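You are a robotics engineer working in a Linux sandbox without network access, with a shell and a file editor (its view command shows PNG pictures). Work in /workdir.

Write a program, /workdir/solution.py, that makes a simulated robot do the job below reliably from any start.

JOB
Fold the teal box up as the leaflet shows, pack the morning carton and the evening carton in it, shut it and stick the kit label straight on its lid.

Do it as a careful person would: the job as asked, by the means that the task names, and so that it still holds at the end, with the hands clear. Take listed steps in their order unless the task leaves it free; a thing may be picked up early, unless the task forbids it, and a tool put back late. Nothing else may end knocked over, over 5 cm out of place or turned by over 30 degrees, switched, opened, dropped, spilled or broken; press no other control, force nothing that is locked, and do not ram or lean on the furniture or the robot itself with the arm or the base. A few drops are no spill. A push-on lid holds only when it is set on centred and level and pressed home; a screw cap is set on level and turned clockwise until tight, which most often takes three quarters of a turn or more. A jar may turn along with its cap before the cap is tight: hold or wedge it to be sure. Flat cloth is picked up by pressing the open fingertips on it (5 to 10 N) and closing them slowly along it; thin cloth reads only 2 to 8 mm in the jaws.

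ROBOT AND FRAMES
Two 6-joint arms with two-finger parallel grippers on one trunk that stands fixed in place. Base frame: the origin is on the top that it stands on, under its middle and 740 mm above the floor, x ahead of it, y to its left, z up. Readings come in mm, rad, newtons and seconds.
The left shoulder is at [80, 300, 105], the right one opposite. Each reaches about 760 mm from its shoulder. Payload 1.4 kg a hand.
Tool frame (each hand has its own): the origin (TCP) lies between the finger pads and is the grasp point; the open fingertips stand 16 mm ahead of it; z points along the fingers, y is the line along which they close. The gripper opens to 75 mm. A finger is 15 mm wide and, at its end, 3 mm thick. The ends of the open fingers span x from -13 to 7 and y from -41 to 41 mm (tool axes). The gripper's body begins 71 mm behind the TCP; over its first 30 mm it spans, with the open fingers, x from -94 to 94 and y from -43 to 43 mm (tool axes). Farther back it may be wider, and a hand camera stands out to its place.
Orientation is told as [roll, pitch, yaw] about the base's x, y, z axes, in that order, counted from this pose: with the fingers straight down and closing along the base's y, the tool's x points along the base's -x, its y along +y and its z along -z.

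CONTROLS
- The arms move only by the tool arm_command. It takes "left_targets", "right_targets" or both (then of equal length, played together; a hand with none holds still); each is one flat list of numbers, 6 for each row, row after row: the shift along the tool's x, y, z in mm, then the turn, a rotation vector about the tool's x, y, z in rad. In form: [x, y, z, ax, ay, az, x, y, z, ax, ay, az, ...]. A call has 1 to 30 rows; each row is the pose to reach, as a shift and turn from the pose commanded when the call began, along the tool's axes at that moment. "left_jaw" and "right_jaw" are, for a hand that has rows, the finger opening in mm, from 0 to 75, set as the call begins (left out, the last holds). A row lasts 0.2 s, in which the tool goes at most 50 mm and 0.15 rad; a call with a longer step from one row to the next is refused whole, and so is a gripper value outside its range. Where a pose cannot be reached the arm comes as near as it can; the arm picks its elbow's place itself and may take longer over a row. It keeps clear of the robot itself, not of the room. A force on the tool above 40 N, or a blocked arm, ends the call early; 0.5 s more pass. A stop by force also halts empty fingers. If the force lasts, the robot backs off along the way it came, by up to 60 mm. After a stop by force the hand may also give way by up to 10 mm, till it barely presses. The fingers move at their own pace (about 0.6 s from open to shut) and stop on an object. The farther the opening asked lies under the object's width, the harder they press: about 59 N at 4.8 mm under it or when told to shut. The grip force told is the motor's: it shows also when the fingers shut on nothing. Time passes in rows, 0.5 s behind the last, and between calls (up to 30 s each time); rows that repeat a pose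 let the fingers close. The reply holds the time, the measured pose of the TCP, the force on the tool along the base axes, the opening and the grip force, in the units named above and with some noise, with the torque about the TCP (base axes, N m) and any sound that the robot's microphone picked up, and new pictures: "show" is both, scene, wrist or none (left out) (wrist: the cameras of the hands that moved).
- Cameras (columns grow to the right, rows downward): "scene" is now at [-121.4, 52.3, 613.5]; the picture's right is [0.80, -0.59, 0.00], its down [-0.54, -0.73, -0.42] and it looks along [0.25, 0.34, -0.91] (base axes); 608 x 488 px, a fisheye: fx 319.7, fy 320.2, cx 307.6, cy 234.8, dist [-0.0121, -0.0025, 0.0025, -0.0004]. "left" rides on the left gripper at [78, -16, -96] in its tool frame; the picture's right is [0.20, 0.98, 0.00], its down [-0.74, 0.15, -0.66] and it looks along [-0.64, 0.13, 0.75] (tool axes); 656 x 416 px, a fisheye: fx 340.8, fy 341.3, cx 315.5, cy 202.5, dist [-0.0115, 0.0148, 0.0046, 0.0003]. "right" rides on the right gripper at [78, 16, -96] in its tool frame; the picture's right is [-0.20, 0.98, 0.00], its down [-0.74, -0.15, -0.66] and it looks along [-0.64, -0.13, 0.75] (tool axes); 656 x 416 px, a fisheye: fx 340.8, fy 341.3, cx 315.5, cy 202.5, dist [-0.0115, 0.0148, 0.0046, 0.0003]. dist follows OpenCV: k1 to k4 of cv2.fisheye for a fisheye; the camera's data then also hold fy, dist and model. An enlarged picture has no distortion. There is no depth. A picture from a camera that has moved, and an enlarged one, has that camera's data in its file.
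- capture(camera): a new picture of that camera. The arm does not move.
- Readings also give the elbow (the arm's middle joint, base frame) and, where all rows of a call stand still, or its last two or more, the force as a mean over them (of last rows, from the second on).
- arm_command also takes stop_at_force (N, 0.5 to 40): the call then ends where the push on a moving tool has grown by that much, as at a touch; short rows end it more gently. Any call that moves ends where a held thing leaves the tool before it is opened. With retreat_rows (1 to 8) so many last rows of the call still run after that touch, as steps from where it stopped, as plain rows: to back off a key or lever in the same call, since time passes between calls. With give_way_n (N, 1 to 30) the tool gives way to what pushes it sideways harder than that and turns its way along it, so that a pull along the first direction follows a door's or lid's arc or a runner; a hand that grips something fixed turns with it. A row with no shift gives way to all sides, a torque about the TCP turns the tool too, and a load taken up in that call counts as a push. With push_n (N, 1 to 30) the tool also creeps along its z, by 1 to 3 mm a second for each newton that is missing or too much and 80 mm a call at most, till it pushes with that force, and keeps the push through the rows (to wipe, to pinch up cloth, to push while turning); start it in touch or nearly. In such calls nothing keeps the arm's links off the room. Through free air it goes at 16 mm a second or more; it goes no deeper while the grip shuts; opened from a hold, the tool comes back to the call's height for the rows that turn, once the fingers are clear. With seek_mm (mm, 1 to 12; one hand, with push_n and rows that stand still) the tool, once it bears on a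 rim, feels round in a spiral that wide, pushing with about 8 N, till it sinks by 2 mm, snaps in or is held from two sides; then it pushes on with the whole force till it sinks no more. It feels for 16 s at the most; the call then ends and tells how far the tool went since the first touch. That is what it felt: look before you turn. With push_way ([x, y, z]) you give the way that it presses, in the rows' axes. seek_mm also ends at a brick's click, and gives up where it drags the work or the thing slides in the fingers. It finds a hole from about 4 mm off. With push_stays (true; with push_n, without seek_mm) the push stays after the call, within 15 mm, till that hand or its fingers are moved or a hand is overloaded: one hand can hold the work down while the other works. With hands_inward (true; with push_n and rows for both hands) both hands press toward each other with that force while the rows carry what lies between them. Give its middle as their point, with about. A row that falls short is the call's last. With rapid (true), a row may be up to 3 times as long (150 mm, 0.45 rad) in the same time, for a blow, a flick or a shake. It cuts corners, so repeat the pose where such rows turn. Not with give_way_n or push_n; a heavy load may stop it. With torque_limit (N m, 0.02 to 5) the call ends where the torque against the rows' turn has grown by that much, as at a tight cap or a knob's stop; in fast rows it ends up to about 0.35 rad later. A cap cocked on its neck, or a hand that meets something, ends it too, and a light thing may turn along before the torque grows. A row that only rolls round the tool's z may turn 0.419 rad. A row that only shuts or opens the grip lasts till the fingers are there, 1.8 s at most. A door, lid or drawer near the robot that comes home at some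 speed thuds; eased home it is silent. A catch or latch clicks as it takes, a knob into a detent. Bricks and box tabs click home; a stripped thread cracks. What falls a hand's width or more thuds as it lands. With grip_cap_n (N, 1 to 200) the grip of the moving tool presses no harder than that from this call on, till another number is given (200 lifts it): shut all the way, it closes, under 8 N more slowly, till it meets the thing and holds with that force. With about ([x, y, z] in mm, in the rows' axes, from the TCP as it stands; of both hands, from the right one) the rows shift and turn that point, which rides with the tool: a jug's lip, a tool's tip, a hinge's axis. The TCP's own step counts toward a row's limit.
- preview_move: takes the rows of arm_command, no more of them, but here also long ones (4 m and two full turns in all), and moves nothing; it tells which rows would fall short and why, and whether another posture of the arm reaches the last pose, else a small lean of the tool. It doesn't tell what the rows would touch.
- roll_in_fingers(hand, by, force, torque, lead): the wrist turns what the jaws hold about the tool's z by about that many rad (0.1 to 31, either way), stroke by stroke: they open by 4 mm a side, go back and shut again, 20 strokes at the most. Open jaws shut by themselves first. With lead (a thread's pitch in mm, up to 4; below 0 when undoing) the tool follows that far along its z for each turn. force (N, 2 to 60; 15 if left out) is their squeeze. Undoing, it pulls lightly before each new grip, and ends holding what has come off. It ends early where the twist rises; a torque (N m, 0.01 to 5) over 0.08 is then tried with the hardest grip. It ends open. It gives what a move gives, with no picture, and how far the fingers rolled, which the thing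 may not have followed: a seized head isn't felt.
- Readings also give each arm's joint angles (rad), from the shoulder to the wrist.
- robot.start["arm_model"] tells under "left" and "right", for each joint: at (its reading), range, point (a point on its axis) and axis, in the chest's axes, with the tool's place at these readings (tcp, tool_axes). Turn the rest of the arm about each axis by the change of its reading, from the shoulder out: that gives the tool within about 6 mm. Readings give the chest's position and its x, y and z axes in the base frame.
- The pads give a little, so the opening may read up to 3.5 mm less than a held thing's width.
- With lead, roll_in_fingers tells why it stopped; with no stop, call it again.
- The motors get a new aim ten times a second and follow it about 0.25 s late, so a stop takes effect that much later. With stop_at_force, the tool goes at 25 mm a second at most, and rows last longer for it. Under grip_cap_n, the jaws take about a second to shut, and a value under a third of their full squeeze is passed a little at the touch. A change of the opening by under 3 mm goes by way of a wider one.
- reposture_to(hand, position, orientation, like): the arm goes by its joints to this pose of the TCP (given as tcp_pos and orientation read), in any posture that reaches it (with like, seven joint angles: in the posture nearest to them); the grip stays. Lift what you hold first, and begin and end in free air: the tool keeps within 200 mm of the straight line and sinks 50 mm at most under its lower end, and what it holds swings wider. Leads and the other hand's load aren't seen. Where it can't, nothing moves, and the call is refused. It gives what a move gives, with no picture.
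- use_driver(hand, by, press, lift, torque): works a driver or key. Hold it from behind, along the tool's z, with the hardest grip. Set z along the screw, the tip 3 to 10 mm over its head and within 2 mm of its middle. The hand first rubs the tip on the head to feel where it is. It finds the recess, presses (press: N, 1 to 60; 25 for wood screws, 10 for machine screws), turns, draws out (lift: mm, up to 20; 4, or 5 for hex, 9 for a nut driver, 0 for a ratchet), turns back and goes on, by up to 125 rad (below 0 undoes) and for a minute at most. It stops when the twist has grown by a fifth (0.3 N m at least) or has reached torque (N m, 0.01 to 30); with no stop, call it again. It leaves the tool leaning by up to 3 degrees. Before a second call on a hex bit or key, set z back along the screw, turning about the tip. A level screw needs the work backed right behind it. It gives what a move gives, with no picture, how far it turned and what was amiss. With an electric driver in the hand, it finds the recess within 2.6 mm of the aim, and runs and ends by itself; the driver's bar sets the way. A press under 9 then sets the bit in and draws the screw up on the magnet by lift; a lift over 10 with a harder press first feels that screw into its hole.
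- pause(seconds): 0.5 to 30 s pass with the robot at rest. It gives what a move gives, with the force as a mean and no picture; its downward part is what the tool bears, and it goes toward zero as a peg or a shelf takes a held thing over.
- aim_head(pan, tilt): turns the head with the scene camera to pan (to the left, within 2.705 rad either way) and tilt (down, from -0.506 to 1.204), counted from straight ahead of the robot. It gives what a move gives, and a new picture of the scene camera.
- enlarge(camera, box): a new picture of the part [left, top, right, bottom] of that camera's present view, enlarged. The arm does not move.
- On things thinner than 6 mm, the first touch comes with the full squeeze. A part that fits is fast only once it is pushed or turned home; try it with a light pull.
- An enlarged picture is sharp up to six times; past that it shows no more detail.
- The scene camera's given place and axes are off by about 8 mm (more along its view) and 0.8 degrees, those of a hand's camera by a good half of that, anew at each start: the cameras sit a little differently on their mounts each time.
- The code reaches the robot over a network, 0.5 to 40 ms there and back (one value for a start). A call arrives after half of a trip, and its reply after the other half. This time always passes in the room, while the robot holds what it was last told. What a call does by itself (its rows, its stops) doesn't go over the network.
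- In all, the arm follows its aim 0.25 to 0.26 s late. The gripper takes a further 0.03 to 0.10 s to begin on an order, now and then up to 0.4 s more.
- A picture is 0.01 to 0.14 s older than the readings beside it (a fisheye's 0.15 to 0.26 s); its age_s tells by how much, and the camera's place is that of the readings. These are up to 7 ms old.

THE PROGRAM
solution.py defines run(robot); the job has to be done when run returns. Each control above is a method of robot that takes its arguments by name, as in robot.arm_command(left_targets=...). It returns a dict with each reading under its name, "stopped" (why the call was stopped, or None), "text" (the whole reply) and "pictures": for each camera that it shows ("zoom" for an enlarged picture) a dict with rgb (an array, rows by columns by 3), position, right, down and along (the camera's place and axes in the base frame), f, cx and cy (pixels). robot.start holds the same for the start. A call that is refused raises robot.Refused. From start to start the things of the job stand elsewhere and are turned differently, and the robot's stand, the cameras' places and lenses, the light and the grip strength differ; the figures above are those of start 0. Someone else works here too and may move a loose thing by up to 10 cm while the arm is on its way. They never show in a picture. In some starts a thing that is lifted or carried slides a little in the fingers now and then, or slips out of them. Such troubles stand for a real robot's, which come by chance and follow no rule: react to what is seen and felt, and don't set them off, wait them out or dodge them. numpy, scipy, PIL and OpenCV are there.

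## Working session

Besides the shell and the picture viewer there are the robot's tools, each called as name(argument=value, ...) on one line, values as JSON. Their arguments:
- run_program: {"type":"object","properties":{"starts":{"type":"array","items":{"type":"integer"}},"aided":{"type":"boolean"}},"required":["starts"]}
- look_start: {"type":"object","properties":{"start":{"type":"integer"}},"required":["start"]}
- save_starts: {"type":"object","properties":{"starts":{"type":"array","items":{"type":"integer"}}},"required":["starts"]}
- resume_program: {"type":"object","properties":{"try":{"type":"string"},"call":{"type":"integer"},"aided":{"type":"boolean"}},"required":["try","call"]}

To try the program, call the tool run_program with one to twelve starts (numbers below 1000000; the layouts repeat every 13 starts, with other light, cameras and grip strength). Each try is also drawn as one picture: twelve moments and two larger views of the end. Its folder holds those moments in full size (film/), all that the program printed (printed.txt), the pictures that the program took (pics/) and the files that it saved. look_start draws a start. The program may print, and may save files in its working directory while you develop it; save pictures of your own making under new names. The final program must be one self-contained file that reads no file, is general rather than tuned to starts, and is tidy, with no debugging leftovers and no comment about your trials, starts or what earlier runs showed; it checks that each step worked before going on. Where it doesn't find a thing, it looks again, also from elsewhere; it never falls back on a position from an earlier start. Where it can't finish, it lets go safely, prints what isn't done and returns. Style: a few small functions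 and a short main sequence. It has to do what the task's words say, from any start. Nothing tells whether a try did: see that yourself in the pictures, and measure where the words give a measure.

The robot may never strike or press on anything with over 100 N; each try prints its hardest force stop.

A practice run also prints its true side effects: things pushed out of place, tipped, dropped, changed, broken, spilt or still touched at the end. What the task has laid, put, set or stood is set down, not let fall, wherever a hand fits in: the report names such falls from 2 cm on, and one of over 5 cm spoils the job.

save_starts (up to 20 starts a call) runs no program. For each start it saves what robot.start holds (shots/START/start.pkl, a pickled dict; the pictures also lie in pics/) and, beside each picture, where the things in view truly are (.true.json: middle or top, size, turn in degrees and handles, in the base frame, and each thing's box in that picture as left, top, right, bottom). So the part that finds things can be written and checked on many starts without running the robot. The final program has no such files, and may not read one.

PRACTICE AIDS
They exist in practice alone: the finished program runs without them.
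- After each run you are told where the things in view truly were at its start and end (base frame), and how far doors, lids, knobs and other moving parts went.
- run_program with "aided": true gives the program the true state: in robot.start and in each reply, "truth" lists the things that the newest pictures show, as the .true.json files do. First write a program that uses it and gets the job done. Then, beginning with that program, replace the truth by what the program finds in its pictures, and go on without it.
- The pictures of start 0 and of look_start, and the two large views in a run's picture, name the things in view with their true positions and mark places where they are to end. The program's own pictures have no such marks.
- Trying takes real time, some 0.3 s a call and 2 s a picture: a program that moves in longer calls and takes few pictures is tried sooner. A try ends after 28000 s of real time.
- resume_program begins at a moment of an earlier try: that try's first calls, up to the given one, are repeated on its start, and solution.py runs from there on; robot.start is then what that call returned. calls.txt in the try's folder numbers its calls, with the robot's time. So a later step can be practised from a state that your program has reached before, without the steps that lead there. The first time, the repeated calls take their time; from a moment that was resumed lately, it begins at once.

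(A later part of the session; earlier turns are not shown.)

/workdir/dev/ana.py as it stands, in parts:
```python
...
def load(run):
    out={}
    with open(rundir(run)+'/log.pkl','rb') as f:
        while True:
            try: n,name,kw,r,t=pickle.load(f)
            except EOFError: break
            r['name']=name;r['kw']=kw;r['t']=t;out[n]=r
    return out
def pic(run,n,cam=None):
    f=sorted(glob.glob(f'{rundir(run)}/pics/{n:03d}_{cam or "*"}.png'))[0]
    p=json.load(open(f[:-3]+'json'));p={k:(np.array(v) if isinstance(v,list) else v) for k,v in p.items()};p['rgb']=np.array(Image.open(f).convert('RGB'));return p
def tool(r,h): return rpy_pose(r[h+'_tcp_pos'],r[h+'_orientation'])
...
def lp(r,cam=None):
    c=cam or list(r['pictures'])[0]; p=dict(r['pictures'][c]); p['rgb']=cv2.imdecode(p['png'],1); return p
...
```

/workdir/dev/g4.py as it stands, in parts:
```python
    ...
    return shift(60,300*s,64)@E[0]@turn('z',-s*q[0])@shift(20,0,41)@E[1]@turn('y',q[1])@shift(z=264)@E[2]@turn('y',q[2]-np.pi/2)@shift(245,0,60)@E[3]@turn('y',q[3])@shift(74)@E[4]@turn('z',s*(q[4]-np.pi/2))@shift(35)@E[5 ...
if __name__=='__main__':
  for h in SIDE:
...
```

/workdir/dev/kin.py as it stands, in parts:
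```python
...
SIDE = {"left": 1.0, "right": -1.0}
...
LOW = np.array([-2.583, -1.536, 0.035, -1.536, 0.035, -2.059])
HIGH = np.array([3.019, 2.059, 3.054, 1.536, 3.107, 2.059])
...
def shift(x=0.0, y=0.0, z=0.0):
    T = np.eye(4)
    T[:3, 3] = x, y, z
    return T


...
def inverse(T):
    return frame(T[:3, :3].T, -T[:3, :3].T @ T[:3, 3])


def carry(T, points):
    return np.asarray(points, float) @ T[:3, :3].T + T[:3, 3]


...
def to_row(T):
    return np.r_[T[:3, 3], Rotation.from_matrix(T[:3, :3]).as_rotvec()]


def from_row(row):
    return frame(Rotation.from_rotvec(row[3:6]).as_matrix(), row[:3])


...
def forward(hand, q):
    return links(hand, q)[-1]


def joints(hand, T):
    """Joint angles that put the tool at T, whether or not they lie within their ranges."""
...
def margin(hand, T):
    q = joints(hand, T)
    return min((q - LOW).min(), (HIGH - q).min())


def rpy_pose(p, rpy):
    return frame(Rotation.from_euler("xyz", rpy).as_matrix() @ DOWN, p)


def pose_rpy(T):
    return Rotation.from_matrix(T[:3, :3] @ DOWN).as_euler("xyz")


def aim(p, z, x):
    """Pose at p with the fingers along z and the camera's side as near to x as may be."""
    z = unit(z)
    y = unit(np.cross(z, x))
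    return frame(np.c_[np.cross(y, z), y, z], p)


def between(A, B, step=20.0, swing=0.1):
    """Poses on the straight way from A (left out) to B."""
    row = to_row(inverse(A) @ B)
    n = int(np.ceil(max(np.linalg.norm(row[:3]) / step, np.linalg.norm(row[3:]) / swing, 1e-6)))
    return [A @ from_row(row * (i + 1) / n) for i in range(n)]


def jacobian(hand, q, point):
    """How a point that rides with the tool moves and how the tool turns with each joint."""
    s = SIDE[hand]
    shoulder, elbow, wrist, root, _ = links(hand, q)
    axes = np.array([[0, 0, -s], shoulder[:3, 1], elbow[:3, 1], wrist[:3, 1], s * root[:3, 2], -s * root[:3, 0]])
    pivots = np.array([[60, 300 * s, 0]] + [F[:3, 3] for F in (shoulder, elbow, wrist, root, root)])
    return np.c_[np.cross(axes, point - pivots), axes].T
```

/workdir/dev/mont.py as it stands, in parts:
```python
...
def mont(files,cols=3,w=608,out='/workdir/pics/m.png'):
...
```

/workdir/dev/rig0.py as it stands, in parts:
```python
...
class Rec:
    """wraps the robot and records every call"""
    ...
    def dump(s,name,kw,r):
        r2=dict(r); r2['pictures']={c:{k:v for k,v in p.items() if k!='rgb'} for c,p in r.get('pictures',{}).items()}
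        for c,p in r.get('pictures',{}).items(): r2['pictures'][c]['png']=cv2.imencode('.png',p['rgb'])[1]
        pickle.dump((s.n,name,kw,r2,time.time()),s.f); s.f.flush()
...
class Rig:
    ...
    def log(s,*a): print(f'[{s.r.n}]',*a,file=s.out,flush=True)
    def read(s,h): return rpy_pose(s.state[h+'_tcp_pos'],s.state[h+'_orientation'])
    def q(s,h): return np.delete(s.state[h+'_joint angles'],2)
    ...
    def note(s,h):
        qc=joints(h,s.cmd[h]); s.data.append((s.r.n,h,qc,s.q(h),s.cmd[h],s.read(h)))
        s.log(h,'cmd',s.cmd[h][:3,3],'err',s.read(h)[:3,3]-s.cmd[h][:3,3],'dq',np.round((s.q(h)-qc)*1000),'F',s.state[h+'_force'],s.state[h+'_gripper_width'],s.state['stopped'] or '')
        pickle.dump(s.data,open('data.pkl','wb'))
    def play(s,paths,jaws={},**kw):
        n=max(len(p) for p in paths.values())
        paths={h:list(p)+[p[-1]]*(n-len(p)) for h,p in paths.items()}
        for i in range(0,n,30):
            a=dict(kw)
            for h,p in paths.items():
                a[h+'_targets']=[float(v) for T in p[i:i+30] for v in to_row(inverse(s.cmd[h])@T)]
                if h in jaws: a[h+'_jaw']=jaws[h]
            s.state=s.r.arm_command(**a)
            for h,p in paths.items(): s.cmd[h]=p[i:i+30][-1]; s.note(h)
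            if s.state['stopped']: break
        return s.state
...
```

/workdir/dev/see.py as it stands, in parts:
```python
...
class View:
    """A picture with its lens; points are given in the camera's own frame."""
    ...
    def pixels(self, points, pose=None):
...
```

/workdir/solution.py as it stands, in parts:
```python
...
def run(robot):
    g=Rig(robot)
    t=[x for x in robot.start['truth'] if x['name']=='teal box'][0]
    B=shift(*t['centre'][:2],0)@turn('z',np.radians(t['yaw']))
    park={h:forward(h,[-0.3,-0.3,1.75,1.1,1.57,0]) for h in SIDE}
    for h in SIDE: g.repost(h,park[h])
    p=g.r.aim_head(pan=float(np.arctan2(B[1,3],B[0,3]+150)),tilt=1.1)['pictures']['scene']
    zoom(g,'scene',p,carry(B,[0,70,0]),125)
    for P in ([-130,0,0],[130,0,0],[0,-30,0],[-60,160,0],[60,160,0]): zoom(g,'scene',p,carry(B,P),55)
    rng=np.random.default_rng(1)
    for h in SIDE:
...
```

```bash
cd /workdir/dev && cat > rig.py <<'EOF'
from cal import *

FRICTION = np.array([0.003, 0.0105, 0.010, 0.005, 0.007, 0.006])
TIP = np.array([0.5, 0.0, 16.0])


class Trouble(Exception):
    pass


class Arm:
    """One arm, commanded in true poses: its errors and the joints' friction are made up for."""

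    def __init__(self, hand, state):
        self.hand, self.errors = hand, ERROR_MEAN.copy()
        self.hear(state)
        self.sent, self.wanted, self.drag = self.read, self.q, np.zeros(6)

    def hear(self, state):
        self.read = rpy_pose(state[self.hand + "_tcp_pos"], state[self.hand + "_orientation"])
        self.q = joints(self.hand, self.read)
        self.width, self.force = state[self.hand + "_gripper_width"], np.array(state[self.hand + "_force"])

    @property
    def pose(self):
        return true_pose(self.hand, self.errors, self.q)

    @property
    def goal(self):
        return true_pose(self.hand, self.errors, self.wanted)

    def solve(self, T):
        q = first = joints(self.hand, T)
        for _ in range(4):
            q = q + first - joints(self.hand, true_pose(self.hand, self.errors, q))
        return q

    def rows(self, path):
        """Rows for a path of poses or joint angles."""
        begin, rows = inverse(self.sent), []
        for step in path:
            q = np.clip(self.solve(step) if np.ndim(step) == 2 else step, LOW + 0.03, HIGH - 0.03)
            self.drag = np.clip(self.drag + 3 * (q - self.wanted) / FRICTION, -1, 1)
            self.wanted, self.sent = q, forward(self.hand, q + FRICTION * self.drag)
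            rows += to_row(begin @ self.sent).tolist()
        return rows


class Rig:
    def __init__(self, robot):
        self.robot, self.state = robot, robot.start
        self.arms = {hand: Arm(hand, robot.start) for hand in SIDE}

    def hear(self, state):
        self.state = state
        for arm in self.arms.values():
            arm.hear(state)

    def reposture(self, hand, q):
        arm = self.arms[hand]
        T = forward(hand, q)
        self.hear(self.robot.reposture_to(hand=hand, position=T[:3, 3].tolist(), orientation=pose_rpy(T).tolist()))
        arm.sent, arm.wanted, arm.drag = T, np.array(q, float), np.zeros(6)

    def play(self, paths, jaws=None, **options):
        n = max(len(path) for path in paths.values())
        for i in range(0, n, 30):
            order = dict(options)
            for hand, path in paths.items():
                order[hand + "_targets"] = self.arms[hand].rows((list(path) + [path[-1]] * n)[i:min(i + 30, n)])
                if jaws and hand in jaws and i == 0:
                    order[hand + "_jaw"] = float(jaws[hand])
            self.hear(self.robot.arm_command(**order))
            if self.state["stopped"]:
                raise Trouble(self.state["stopped"])

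    def move(self, hand, *poses, jaw=None, step=25.0, rest=0, **options):
        path, last = [], self.arms[hand].goal
        for T in poses:
            path, last = path + between(last, T, step, 0.11), T
        self.play({hand: path + [last] * rest}, None if jaw is None else {hand: jaw}, **options)


def tip_at(p, z, x, point=TIP):
    return aim(p, z, x) @ shift(*-np.asarray(point))
EOF
cat > lab.py <<'EOF'
"""development helpers"""
import pickle, os, re, numpy as np
from rig import *
from rig0 import Rec
np.set_printoptions(precision=1,suppress=True,linewidth=200)
SHORT={'front wall':'F','back wall':'B','lid':'lid','tuck flap':'tuck','outer wall':'O','wall top':'T','inner wall':'I','front ear':'fe','back ear':'be','lid wing':'w'}
def short(n):
    n=n.replace('teal box ','');s=''
    if n.startswith('left '): s,n='l',n[5:]
    if n.startswith('right '): s,n='r',n[6:]
    return s+SHORT[n]
def angles(r): return {short(t['name']):t['now'] for t in r.get('truth',[]) if 'now' in t and t['name'].startswith('teal')}
def thing(r,name='teal box'): return ([t for t in r.get('truth',[]) if t['name']==name]+[None])[0]
def tline(r):
    b=thing(r)
    return (f"box {[int(v) for v in b['centre']]} {b['yaw']:.0f}/{b['tilt']} " if b else '')+' '.join(f'{k}{v:.0f}' for k,v in sorted(angles(r).items()) if abs(v)>.5)
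PARK=np.array([-0.3,-0.3,1.75,1.1,1.57,0])
class Lab(Rig):
    def __init__(s,robot):
        super().__init__(Rec(robot)); s.out=open('out.txt','w'); s.no=int(re.search(r'start(\d+)',os.getcwd()).group(1)); s.scene=View(robot.start['pictures']['scene']) if 'scene' in robot.start['pictures'] else None
        f=f'/workdir/dev/cal_{s.no}.pkl'
        if os.path.exists(f):
            e,s.B=pickle.load(open(f,'rb'))
            for h in SIDE: s.arms[h].errors=e[h]
    def log(s,*a): print(f'[{s.robot.n}]',*a,file=s.out,flush=True)
    def say(s,tag,h=None):
        o=''
        if h:
            a=s.arms[h];I=inverse(s.B);o=f'tip {carry(I@a.pose,TIP)} err {carry(I@a.pose,TIP)-carry(I@a.goal,TIP)} F {I[:3,:3]@a.force} w{a.width:.0f}'
        snd=[l for l in s.state['text'].split('\n') if 'sound' in l or 'heard' in l]
        s.log(tag,o,tline(s.robot.last),*snd)
    def head(s,pan,tilt): s.scene=View(s.robot.aim_head(pan=pan,tilt=tilt)['pictures']['scene'])
    def zoom(s,P,half=80):
        u,v=s.scene.pixels(P);u=np.clip(u,half,608-half);v=np.clip(v,half,488-half)
        return View(s.robot.enlarge(camera='scene',box=[int(u-half),int(v-half),int(u+half),int(v+half)])['pictures']['zoom'])
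    def wait(s,t): s.hear(s.robot.pause(seconds=t))
EOF
cat > e1.py <<'EOF'
from lab import *
def run(robot):
    g=Lab(robot);B=g.B
    for h in SIDE: g.reposture(h,PARK)
    g.head(0,1.05)
    hold=lambda z:B@tip_at([55,30,z],[-.5,-.2,-.85],[.8,.6,0])
    g.reposture('left',g.arms['left'].solve(hold(40)));g.move('left',hold(-7),jaw=0,step=10);g.say('hold','left')
    # front wall: closed flat faces towards +-y
    F=lambda y,z:B@tip_at([-45,y,z],[0.0,0,-1],[-1,0,0])
    arc=lambda r,a:F(-51.5-r*np.cos(np.radians(a)),r*np.sin(np.radians(a)))
    g.reposture('right',g.arms['right'].solve(F(-120,40)));g.move('right',F(-120,0.3),jaw=0,step=10);g.say('down','right')
    g.move('right',F(-108,0.3),step=3);g.say('push','right')
    for a in (5,10,15,25): g.move('right',arc(56.5,a),step=3);g.say(f'arc {a}','right')
    g.zoom(carry(B,[0,0,30]),90)
    g.move('right',arc(70,10),step=5);g.say('release','right')
    g.move('right',F(-120,0.5),F(-108,0.5),*[arc(56,a) for a in (10,20,30,40)],step=4);g.say('arc40','right')
    for top in (60,90,120,150,170):
        way=[arc(46,a) for a in range(50,top+1,10)]
        g.move('right',*way,step=6);g.say(f'arc {top}','right')
        g.move('right',*way[::-1],arc(56,40),arc(75,25),step=8);g.say('release','right')
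        if top in (90,170):
            for t in (2,10,30): g.wait(t);g.say('wait')
            g.zoom(carry(B,[0,0,30]),90)
        g.move('right',arc(56,25),arc(50,40),step=6)
    # side chain
    S=lambda x,z:B@tip_at([x,-25,z],[0.25,0,-1],[0,1,0])
    arc=lambda r,a:S(-88.2-r*np.cos(np.radians(a)),r*np.sin(np.radians(a)))
    g.move('right',F(-120,70),S(-222,40),S(-222,10));g.move('right',S(-220,-1),step=4);g.say('down','right')
    g.move('right',S(-208,-1),step=3);g.say('push','right')
    for a in (3,6,10,15,20,30,40): g.move('right',arc(119-a/10,a),step=3);g.say(f'arc {a}','right')
    g.zoom(carry(B,[-80,0,30]),90)
    for x in range(-170,-30,20): g.move('right',S(x,80),step=5);g.say(f'x {x}','right')
    g.zoom(carry(B,[-80,0,30]),90)
    g.move('right',S(-200,80),step=10);g.say('release','right')
    g.zoom(carry(B,[-80,0,30]),90)
EOF
cat > fake.py <<'EOF'
"""kinematic stand-in for the robot: checks limits and steps"""
import sys,os,pickle,importlib,numpy as np
from kin import *
class Refused(Exception): pass
class Fake:
    Refused=Refused
    def __init__(s,no):
        s.start=pickle.load(open(f'/workdir/shots/{no%13}/start.pkl','rb'));s.st=dict(s.start);s.T={h:rpy_pose(s.st[h+'_tcp_pos'],s.st[h+'_orientation']) for h in SIDE};s.n=0;s.t=0
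    def set(s,h,T):
        s.T[h]=T;s.st=dict(s.st);s.st[h+'_tcp_pos']=T[:3,3];s.st[h+'_orientation']=pose_rpy(T)
    def reposture_to(s,hand,position,orientation):
        s.n+=1;s.t+=1.3;T=rpy_pose(position,orientation)
        if margin(hand,T)<.02: print(s.n,'LIMIT',hand,joints(hand,T).round(2).tolist())
        s.set(hand,T);return s.st
    def arm_command(s,**k):
        s.n+=1
        for h in SIDE:
            if h+'_targets' in k:
                P=[s.T[h]@from_row(r) for r in np.reshape(k[h+'_targets'],(-1,6))];n=len(P)
                w=min(P,key=lambda T:margin(h,T))
                if margin(h,w)<.045: print(s.n,'LIMIT',h,joints(h,w).round(2).tolist())
                for a,b in zip([s.T[h]]+P,P):
                    r=to_row(inverse(a)@b)
                    if np.linalg.norm(r[:3])>50 or np.linalg.norm(r[3:])>.15: print(s.n,'STEP',h,r.round(2).tolist())
                s.set(h,P[-1])
                if h+'_jaw' in k: s.st[h+'_gripper_width']=k[h+'_jaw']
        s.t+=.2*n+.5;return s.st
    def pause(s,seconds): s.n+=1;s.t+=seconds;return s.st
    def aim_head(s,**k): s.n+=1;return s.st
    def capture(s,**k): s.n+=1;return s.st
    def preview_move(s,**k): s.n+=1;return s.st
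    def enlarge(s,**k): s.n+=1;return dict(s.st,pictures={'zoom':s.start['pictures']['scene']})
if __name__=='__main__':
    no=int(sys.argv[2]);os.makedirs(f'/tmp/fake_start{no}',exist_ok=True);m=importlib.import_module(sys.argv[1]);os.chdir(f'/tmp/fake_start{no}')
    f=Fake(no);m.run(f);print('calls',f.n,'time',round(f.t))
EOF
cat > use.sh <<'EOF'
#!/bin/sh
printf 'import sys; sys.path.insert(0,"/workdir/dev")\nfrom %s import run\n' $1 > /workdir/solution.py
EOF
chmod +x use.sh; ./use.sh e1; python3 fake.py e1 10
```

```text
calls 60 time 183
```

run_program(starts=[10], aided=true)

```text
start 10: the program ran to its end; ended at 179 s after 60 calls; force stops 0; side effects: tk box is still touched; picture: runs/006_start10/film.png
truly, at the start (base frame, mm): teal box middle [262.0, -20.0, 2.0], turned 93.0 degrees; morning carton middle [205.0, -449.0, 9.0], turned 78.0 degrees; teal box inside top [258.0, -20.0, 3.0], turned 93.0 degrees; evening carton middle [261.0, -321.0, 9.0], turned 141.0 degrees; kit label middle [266.0, 375.0, 75.0], turned 127.0 degrees; label feeder middle [234.0, 351.0, 38.0], turned 127.0 degrees; teal box left inner wall middle [273.0, -202.0, 2.0], turned to -0.0 degrees (shut 90.0, open 0.0); teal box left wall top middle [271.0, -170.0, 2.0], turned to -0.0 degrees (shut 90.0, open 0.0); teal box left front ear middle [348.0, -122.0, 2.0], turned to -0.0 degrees (shut 90.0, open 0.0); teal box right inner wall middle [251.0, 163.0, 2.0], turned to -0.0 degrees (shut 90.0, open 0.0); teal box left outer wall middle [269.0, -138.0, 2.0], turned to -0.0 degrees (shut 90.0, open 0.0); teal box right front ear middle [335.0, 92.0, 2.0], turned to -0.0 degrees (shut 90.0, open 0.0); teal box right wall top middle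 [253.0, 131.0, 2.0], turned to -0.0 degrees (shut 90.0, open 0.0); teal box right outer wall middle [255.0, 98.0, 2.0], turned to -0.0 degrees (shut 90.0, open 0.0); teal box left back ear middle [189.0, -132.0, 2.0], turned to 0.0 degrees (shut 90.0, open 0.0); teal box front wall middle [342.0, -15.0, 2.0], turned to 0.0 degrees (shut 90.0, open 0.0)
truly, at the end (base frame, mm): teal box middle [265.0, -30.0, 2.0], turned 93.0 degrees; morning carton middle [205.0, -449.0, 9.0], turned 78.0 degrees; teal box inside top [261.0, -30.0, 3.0], turned 93.0 degrees; evening carton middle [261.0, -321.0, 9.0], turned 141.0 degrees; kit label middle [266.0, 375.0, 75.0], turned 127.0 degrees; teal box right outer wall middle [260.0, 88.0, 2.0], turned to 0.0 degrees (shut 90.0, open 0.0); teal box right back ear middle [181.0, 73.0, 2.0], turned to 0.1 degrees (shut 90.0, open 0.0); teal box back wall middle [184.0, -34.0, 2.0], turned to 0.0 degrees (shut 90.0, open 0.0); teal box right wall top middle [258.0, 121.0, 2.0], turned to -0.0 degrees (shut 90.0, open 0.0); teal box left inner wall middle [274.0, -213.0, 2.0], turned to -0.0 degrees (shut 90.0, open 0.0); teal box left wall top middle [273.0, -181.0, 2.0], turned to -0.0 degrees (shut 90.0, open 0.0); teal box right front ear middle [340.0, 81.0, 2.0], turned to -0.0 degrees (shut 90.0, open 0.0); teal box right inner wall middle [257.0, 153.0, 2.0], turned to -0.0 degrees (shut 90.0, open 0.0); teal box front wall middle [346.0, -26.0, 2.0], turned to 1.1 degrees (shut 90.0, open 0.0); teal box left outer wall middle [271.0, -148.0, 2.0], turned to -0.0 degrees (shut 90.0, open 0.0); teal box right lid wing middle [100.0, 61.0, 2.0], turned to 0.0 degrees (shut 90.0, open 0.0)
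truly, parts that move: teal box left inner wall turns from 90 (shut) to 0 (open) degrees: -0 at the start, -0 to -0 on the way, -0 at the end; teal box left wall top turns from 90 (shut) to 0 (open) degrees: -0 at the start, -0 to -0 on the way, -0 at the end; teal box left front ear turns from 90 (shut) to 0 (open) degrees: -0 at the start, -0 to -0 on the way, -0 at the end; teal box right inner wall turns from 90 (shut) to 0 (open) degrees: -0 at the start, -0 to -0 on the way, -0 at the end; teal box left outer wall turns from 90 (shut) to 0 (open) degrees: -0 at the start, -0 to 0.1 on the way, -0 at the end; teal box right front ear turns from 90 (shut) to 0 (open) degrees: -0 at the start, -0 to -0 on the way, -0 at the end; teal box right wall top turns from 90 (shut) to 0 (open) degrees: -0 at the start, -0 to -0 on the way, -0 at the end; teal box right outer wall turns from 90 (shut) to 0 (open) degrees: -0 at the start, -0 to -0 on the way, 0 at the end
```

```bash
cd /workdir; cat $(ls -d runs/* | tail -1)/out.txt
```

```text
[5] hold tip [53.5 29.9  5.1] err [-1.5 -0.1 12.1] F [ 5.2  0.6 17.3] w0 box [263, -23, 2] 93/0 
[7] down tip [ -44.3 -118.1   -0. ] err [ 0.7  1.9 -0.3] F [-2.6  3.2  2. ] w0 box [264, -23, 2] 93/0 
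[8] push tip [ -44.4 -114.    -1.7] err [ 0.6 -6.  -2. ] F [ 2.5 -4.6  0.6] w0 box [264, -24, 2] 93/0 
[9] arc 5 tip [ -44.2 -113.2    1.8] err [ 0.8 -5.4 -3.2] F [-0.2 -2.2 -2.1] w0 box [264, -24, 2] 93/0 F2
[10] arc 10 tip [ -45.4 -112.     5. ] err [-0.4 -4.9 -4.8] F [ 0.1 -0.4 -3.2] w0 box [263, -24, 2] 93/0 F2
[11] arc 15 tip [ -47.6 -106.9   12.2] err [-2.6 -0.8 -2.4] F [-4.1  4.  -2.1] w0 box [263, -24, 2] 93/0 F1
[12] arc 25 tip [ -47.2 -103.8   22.3] err [-2.2 -1.1 -1.5] F [-0.6 -0.5 -1. ] w0 box [263, -24, 2] 93/0 F1
[14] release tip [ -45.  -120.1   13.1] err [-0.   0.4  0.9] F [-2.1  3.9 -0.5] w0 box [263, -24, 2] 93/0 F1
[15] arc40 tip [-45.7 -97.   35.5] err [-0.7 -2.6 -0.5] F [ 4.4 -6.2  0.4] w0 box [263, -25, 2] 93/0 F1
[16] arc 60 tip [-47.  -74.9  36.5] err [-2.  -0.4 -3.3] F [ 1.6 -3.6  0. ] w0 box [263, -25, 2] 93/0 F1
[17] release tip [ -44.6 -119.1   32.4] err [0.4 0.4 0.7] F [-2.3  4.2 -1.1] w0 box [263, -25, 2] 93/0 F1
[19] arc 90 tip [-46.1 -51.5  44.4] err [-1.1 -0.  -1.6] F [ 3.4 -3.9  0.5] w0 box [264, -25, 2] 93/0 F1
[20] release tip [ -45.8 -119.1   32.5] err [-0.8  0.4  0.8] F [-4.8  7.4 -2. ] w0 box [264, -25, 2] 93/0 F1
[21] wait  box [264, -26, 2] 93/0 F1
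[22] wait  box [264, -26, 2] 93/0 F1
[23] wait  box [264, -27, 2] 93/0 F1
[26] arc 120 tip [-46.2 -48.9  44.1] err [ -1.2 -20.4   4.3] F [-1.5 -9.7  2.6] w0 box [265, -28, 2] 93/0 F1
[27] release tip [ -45.9 -120.1   32.3] err [-0.9 -0.6  0.6] F [-3.   5.5 -0.4] w0 box [265, -28, 2] 93/0 F1
[29] arc 150 tip [-46.6 -48.3  42.7] err [ -1.6 -36.6  19.7] F [ -0.9 -12.5   5.4] w0 box [265, -28, 2] 93/0 F1
[30] release tip [ -45.  -125.5   40.5] err [-0.  -6.1  8.8] F [-4.   4.6 -1.6] w0 box [265, -28, 2] 93/0 F1
[32] arc 170 tip [-46.  -48.9  51.5] err [ -1.  -42.7  43.5] F [ 1.4 -5.8  1.5] w0 box [265, -28, 2] 93/0 F1
[34] release tip [-46.6 -49.   51.3] err [-1.6 70.5 19.6] F [-2.8  2.8 -1.8] w0 box [265, -28, 2] 93/0 F1
[35] wait  box [265, -28, 2] 93/0 F1
[36] wait  box [265, -29, 2] 93/0 F1
[37] wait  box [265, -29, 2] 93/0 F1
[41] down tip [-216.5   21.    11.6] err [ 3.5 46.  12.6] F [0.1 0.5 1.2] w0 box [265, -29, 2] 93/0 F1
[42] push tip [-205.9   21.3   11.1] err [ 2.1 46.3 12.1] F [-2.2  0.4 -0.3] w0 box [265, -29, 2] 93/0 F1
[43] arc 3 tip [-204.2   18.9   21. ] err [ 2.6 43.9 14.8] F [-0.7  0.6 -2.6] w0 box [265, -30, 2] 93/0 F1
[44] arc 6 tip [-203.2   18.7   27.3] err [ 2.7 43.7 14.9] F [-1.5 -0.  -1. ] w0 box [265, -30, 2] 93/0 F1
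[45] arc 10 tip [-201.9   19.1   35.8] err [ 2.5 44.1 15.3] F [-2.6  1.7 -2.6] w0 box [265, -30, 2] 93/0 F1
[46] arc 15 tip [-198.5   19.    45.7] err [ 3.2 44.  15.3] F [-0.7  0.  -1.6] w0 box [265, -30, 2] 93/0 F1
[47] arc 20 tip [-195.5   18.6   55.6] err [ 2.6 43.6 15.6] F [-1.5  0.4 -3.3] w0 box [265, -30, 2] 93/0 F1
[48] arc 30 tip [-185.6   18.5   73.2] err [ 3.  43.5 15.2] F [-0.5  1.1 -2.3] w0 box [265, -30, 2] 93/0 F1
[49] arc 40 tip [-174.7   19.5   88.2] err [ 1.6 44.5 14.3] F [-1.   0.5 -2.8] w0 box [265, -30, 2] 93/0 F1
[51] x -170 tip [-167.9   19.2   94.7] err [ 2.1 44.2 14.7] F [-0.2  0.1 -3.5] w0 box [265, -30, 2] 93/0 F1
[52] x -150 tip [-148.7   18.6   94.5] err [ 1.3 43.6 14.5] F [-2.1  3.8 -1.9] w0 box [265, -30, 2] 93/0 F1
[53] x -130 tip [-129.2   19.9   94.6] err [ 0.8 44.9 14.6] F [-1.2  3.  -1.5] w0 box [265, -30, 2] 93/0 F1
[54] x -110 tip [-109.    19.6   94.8] err [ 1.  44.6 14.8] F [-1.7  2.  -1.9] w0 box [265, -30, 2] 93/0 F1
[55] x -90 tip [-90.   19.3  95.6] err [ 0.  44.3 15.6] F [-1.7  1.9 -1.4] w0 box [265, -30, 2] 93/0 F1
[56] x -70 tip [-69.1  18.7  94.6] err [ 0.9 43.7 14.6] F [-2.5  1.9 -1.4] w0 box [265, -30, 2] 93/0 F1
[57] x -50 tip [-49.4  18.2  94.3] err [ 0.6 43.2 14.3] F [-3.3  3.4 -2.4] w0 box [265, -30, 2] 93/0 F1
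[59] release tip [-198.1   20.3   94.6] err [ 1.9 45.3 14.6] F [ 0.7 -2.4  1.2] w0 box [265, -30, 2] 93/0 F1
```

```bash
cd /workdir/dev; python3 -c "
from ana import *
from cal import *
L=load(6);e,B=pickle.load(open('cal_10.pkl','rb'))
for k in (26,32,34): print([l for l in L[k]['text'].split('\n') if not l.startswith(('left_','right_','chest','head','clock'))],[x for x in L[k] if not x.startswith(('left_','right_'))])
for k in (5,7,12,23,37,59): print(carry(true_pose('left',e['left'],joints('left',tool(L[k],'left'))),[0,0,16]).round(1),L[k]['left_force'],L[k]['truth'][0]['foot_top_z'])
mont([lp(L[k])['rgb'] for k in (13,24,38)],3,600)
print(L[60]['t']-L[0]['t'])
"
```

```text
["right joints allow a turn about the tool's z of: [2.443, -0.349]"] ['stopped', 'text', 'clock', "right joints allow a turn about the tool's z of", 'chest position', 'chest axes', 'head pan, tilt', 'truth', 'pictures', 'name', 'kw', 't']
['right hand out of reach, approached as far as the arm can: row 15 (row 15: the arm would meet the other arm; short by 3.0 mm and 0.0 rad)', "right joints allow a turn about the tool's z of: [2.269, 0.0]"] ['stopped', 'text', 'clock', 'right hand out of reach, approached as far as the arm can', "right joints allow a turn about the tool's z of", 'chest position', 'chest axes', 'head pan, tilt', 'truth', 'pictures', 'name', 'kw', 't']
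["right joints allow a turn about the tool's z of: [2.269, 0.0]"] ['stopped', 'text', 'clock', "right joints allow a turn about the tool's z of", 'chest position', 'chest axes', 'head pan, tilt', 'truth', 'pictures', 'name', 'kw', 't']
[232.1  28.2   5.4] [-0.8, 5.2, 17.3] [0.0, 3.0]
[232.4  27.5   5.3] [-1.5, 4.6, 15.0] [0.0, 3.0]
[232.5  26.8   5.5] [-1.8, 4.4, 12.7] [0.0, 3.0]
[233.9  23.7   5.6] [-2.0, 4.1, 11.6] [0.0, 3.0]
[235.1  22.1   5.5] [-2.9, 4.1, 10.1] [0.0, 3.0]
[235.3  21.4   5.5] [-2.8, 4.1, 9.6] [0.0, 3.0]
379.728399515152
```

View /workdir/pics/m.png

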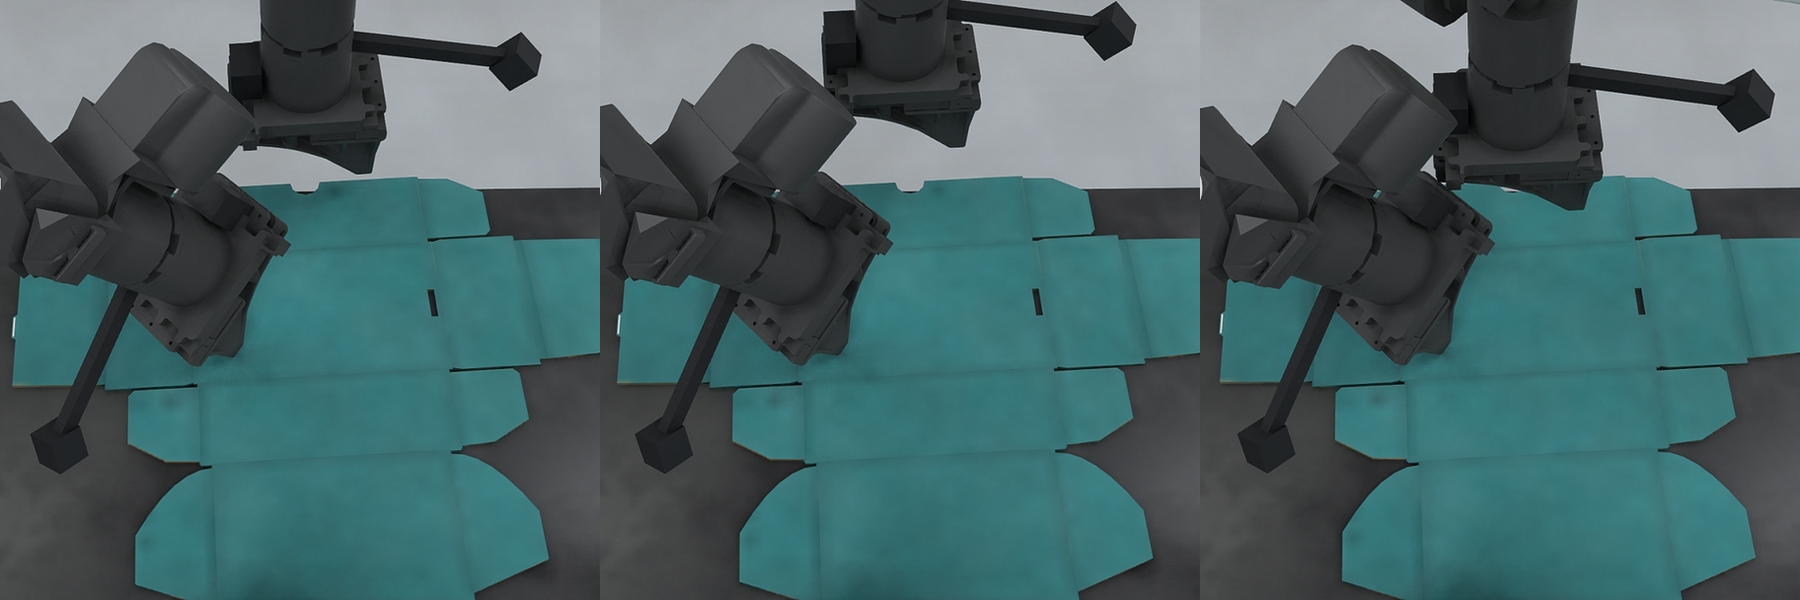

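```bash
cd /workdir/dev; cat > g8.py <<'EOF'
from ana import *
from scipy.optimize import least_squares
np.set_printoptions(precision=2,suppress=True,linewidth=170)
def cmds(L):
    C={};out=[]
    for k,r in L.items():
        kw=r['kw']
        if r['name']=='reposture_to': C[kw['hand']]=rpy_pose(kw['position'],kw['orientation'])
        for h in SIDE:
            if r['name']=='arm_command' and h+'_targets' in kw and h in C:
                C[h]=C[h]@from_row(np.array(kw[h+'_targets'][-6:]))
                if r['stopped'] or 'out of reach' in r['text']: del C[h]
            if h in C and h+'_force' in r: out.append((k,h,joints(h,C[h]),joints(h,tool(r,h)),r))
    return out
if __name__=='__main__':
  D=cmds(load('5_10'))+cmds(load(6))
  for h in SIDE:
    d=[x for x in D if x[1]==h];dq=np.array([x[3]-x[2] for x in d]);J=np.array([jacobian(h,x[3],tool(x[4],h)[:3,3]) for x in d]);J[:,:3]*=1e-3
    W=np.array([x[4][h+'_force']+x[4][h+'_wrist_torque'] for x in d])
    for name,G in (('full',np.linalg.inv(J.transpose(0,2,1))[:,:3]),('pos',np.linalg.pinv(J[:,:3].transpose(0,2,1)))):
        A=(G*dq[:,None,:]).reshape(-1,6);K=np.linalg.lstsq(A,W[:,:3].ravel(),rcond=None)[0];print(h,name,K,(A@K-W[:,:3].ravel()).std(),W[:,:3].std())
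EOF
python3 g8.py; G=0.6 python3 -c "
from ana import *
mont([pic(4,8)['rgb'][0:200,260:540],pic(4,14)['rgb'][:,:],pic(2,1)['rgb'][120:400,40:260]],3,600)"
```

```text
left full [ -2.69  58.31  45.22  22.76  34.15 -14.89] 1.3209341759466493 3.5055453582679674
left pos [ 39.02  71.18 111.64  26.92  18.97 106.47] 1.1399545238862838 3.5055453582679674
right full [ 57.37  43.84  35.34   6.85 -67.43  -9.31] 1.0362208859197461 1.9755596574392815
right pos [ 52.83  32.35 149.36  35.64  26.49 100.01] 1.2133839238305637 1.9755596574392815
```

View /workdir/pics/m.png

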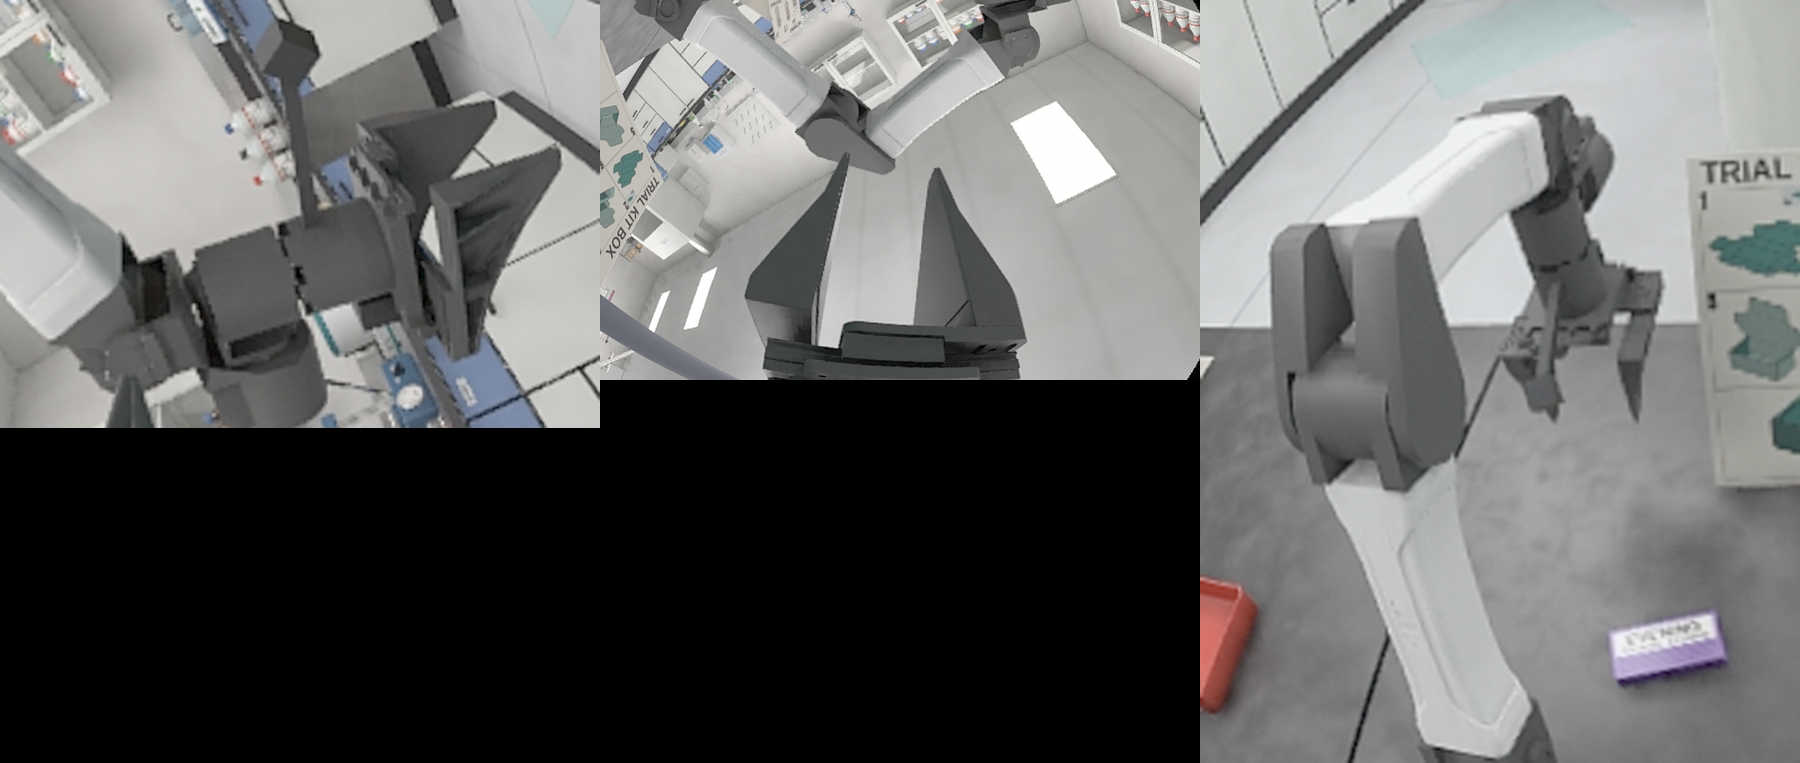

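```bash
cd /workdir/dev; python3 -c "
from g8 import *
from lab import angles
np.set_printoptions(precision=2,suppress=True,linewidth=170)
for k,h,qc,q,r in cmds(load(6)):
    if (h=='left' and k in (5,7,12,23)) or (h=='right' and k in (7,8,9,10,11,19,26,29)):
        J=jacobian(h,q,tool(r,h)[:3,3]);J[:3]*=1e-3
        print(k,h,q,((q-qc)*1e3).round(),J.T@np.r_[r[h+'_force'],r[h+'_wrist_torque']],r[h+'_force'],r[h+'_wrist_torque'],angles(r).get('F'))
"
```

```text
5 left [ 0.89 -0.06  2.39  0.28  1.42  0.09] [ -1. -42. -31.  46.  -4.  -1.] [-0.74 -4.44 -3.53 -0.3   0.07  0.03] [-0.8, 5.2, 17.3] [0.16, -0.02, 0.06] 0.1
7 left [ 0.89 -0.06  2.39  0.27  1.42  0.09] [ -2. -42. -28.  37.  -7.  -2.] [-0.42 -3.83 -2.9  -0.17 -0.08  0.03] [-1.5, 4.6, 15.0] [0.11, -0.02, 0.02] 0.1
7 right [ 0.73  0.66  1.37  1.1   1.55 -0.91] [  3. -15.  -1.  -1.   4.   6.] [-0.09 -0.33  0.85  1.12  0.09  0.14] [-3.1, -2.7, 2.0] [-0.08, 0.03, 0.01] 0.1
8 right [ 0.74  0.64  1.42  1.06  1.55 -0.9 ] [ -8.  17. -13. -14.   7. -11.] [-0.23 -0.64 -1.64 -1.18  0.11 -0.22] [4.5, 2.7, 0.6] [0.02, 0.09, 0.02] -0.0
9 right [ 0.74  0.63  1.42  1.07  1.55 -0.91] [ -6.  14.  17. -32.   7. -13.] [-0.54  0.61 -0.04 -0.47  0.14 -0.12] [2.2, -0.1, -2.1] [0.07, 0.0, 0.03] 1.5
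10 right [ 0.74  0.62  1.41  1.08  1.55 -0.91] [ -8.  17.  18. -31.   7. -14.] [-0.03  1.11  0.54 -0.22 -0.05 -0.06] [0.4, 0.1, -3.2] [0.03, -0.06, 0.04] 1.5
11 right [ 0.74  0.61  1.4   1.12  1.55 -0.9 ] [-6. 15. 15. -8.  8. -7.] [-0.32  1.17  2.08  1.27  0.04  0.09] [-3.8, -4.3, -2.1] [0.03, -0.04, 0.09] 1.3
12 left [ 0.89 -0.06  2.39  0.27  1.42  0.09] [ -2. -41. -29.  36.  -8.  -0.] [-0.28 -3.18 -2.19  0.03 -0.08 -0.01] [-1.8, 4.4, 12.7] [0.12, -0.03, -0.01] 1.3
19 right [ 0.84  0.43  1.55  1.16  1.55 -0.81] [ -4.  13.  -7.   4.   3. -10.] [ 0.14 -0.38 -1.56 -1.21  0.05 -0.28] [3.7, 3.6, 0.5] [0.0, 0.02, 0.11] 1.3
23 left [ 0.89 -0.06  2.4   0.25  1.42  0.1 ] [ -1. -39. -23.  12. -10.   1.] [-0.18 -2.95 -1.96  0.   -0.15  0.03] [-2.0, 4.1, 11.6] [0.06, -0.02, 0.0] 1.2
26 right [ 0.85  0.37  1.64  1.07  1.57 -0.74] [-34.   6. -23. -37.  33.  12.] [-2.95 -1.05 -2.21 -1.29  0.69 -0.04] [9.8, -1.0, 2.6] [0.45, 0.59, -0.35] 1.2
```

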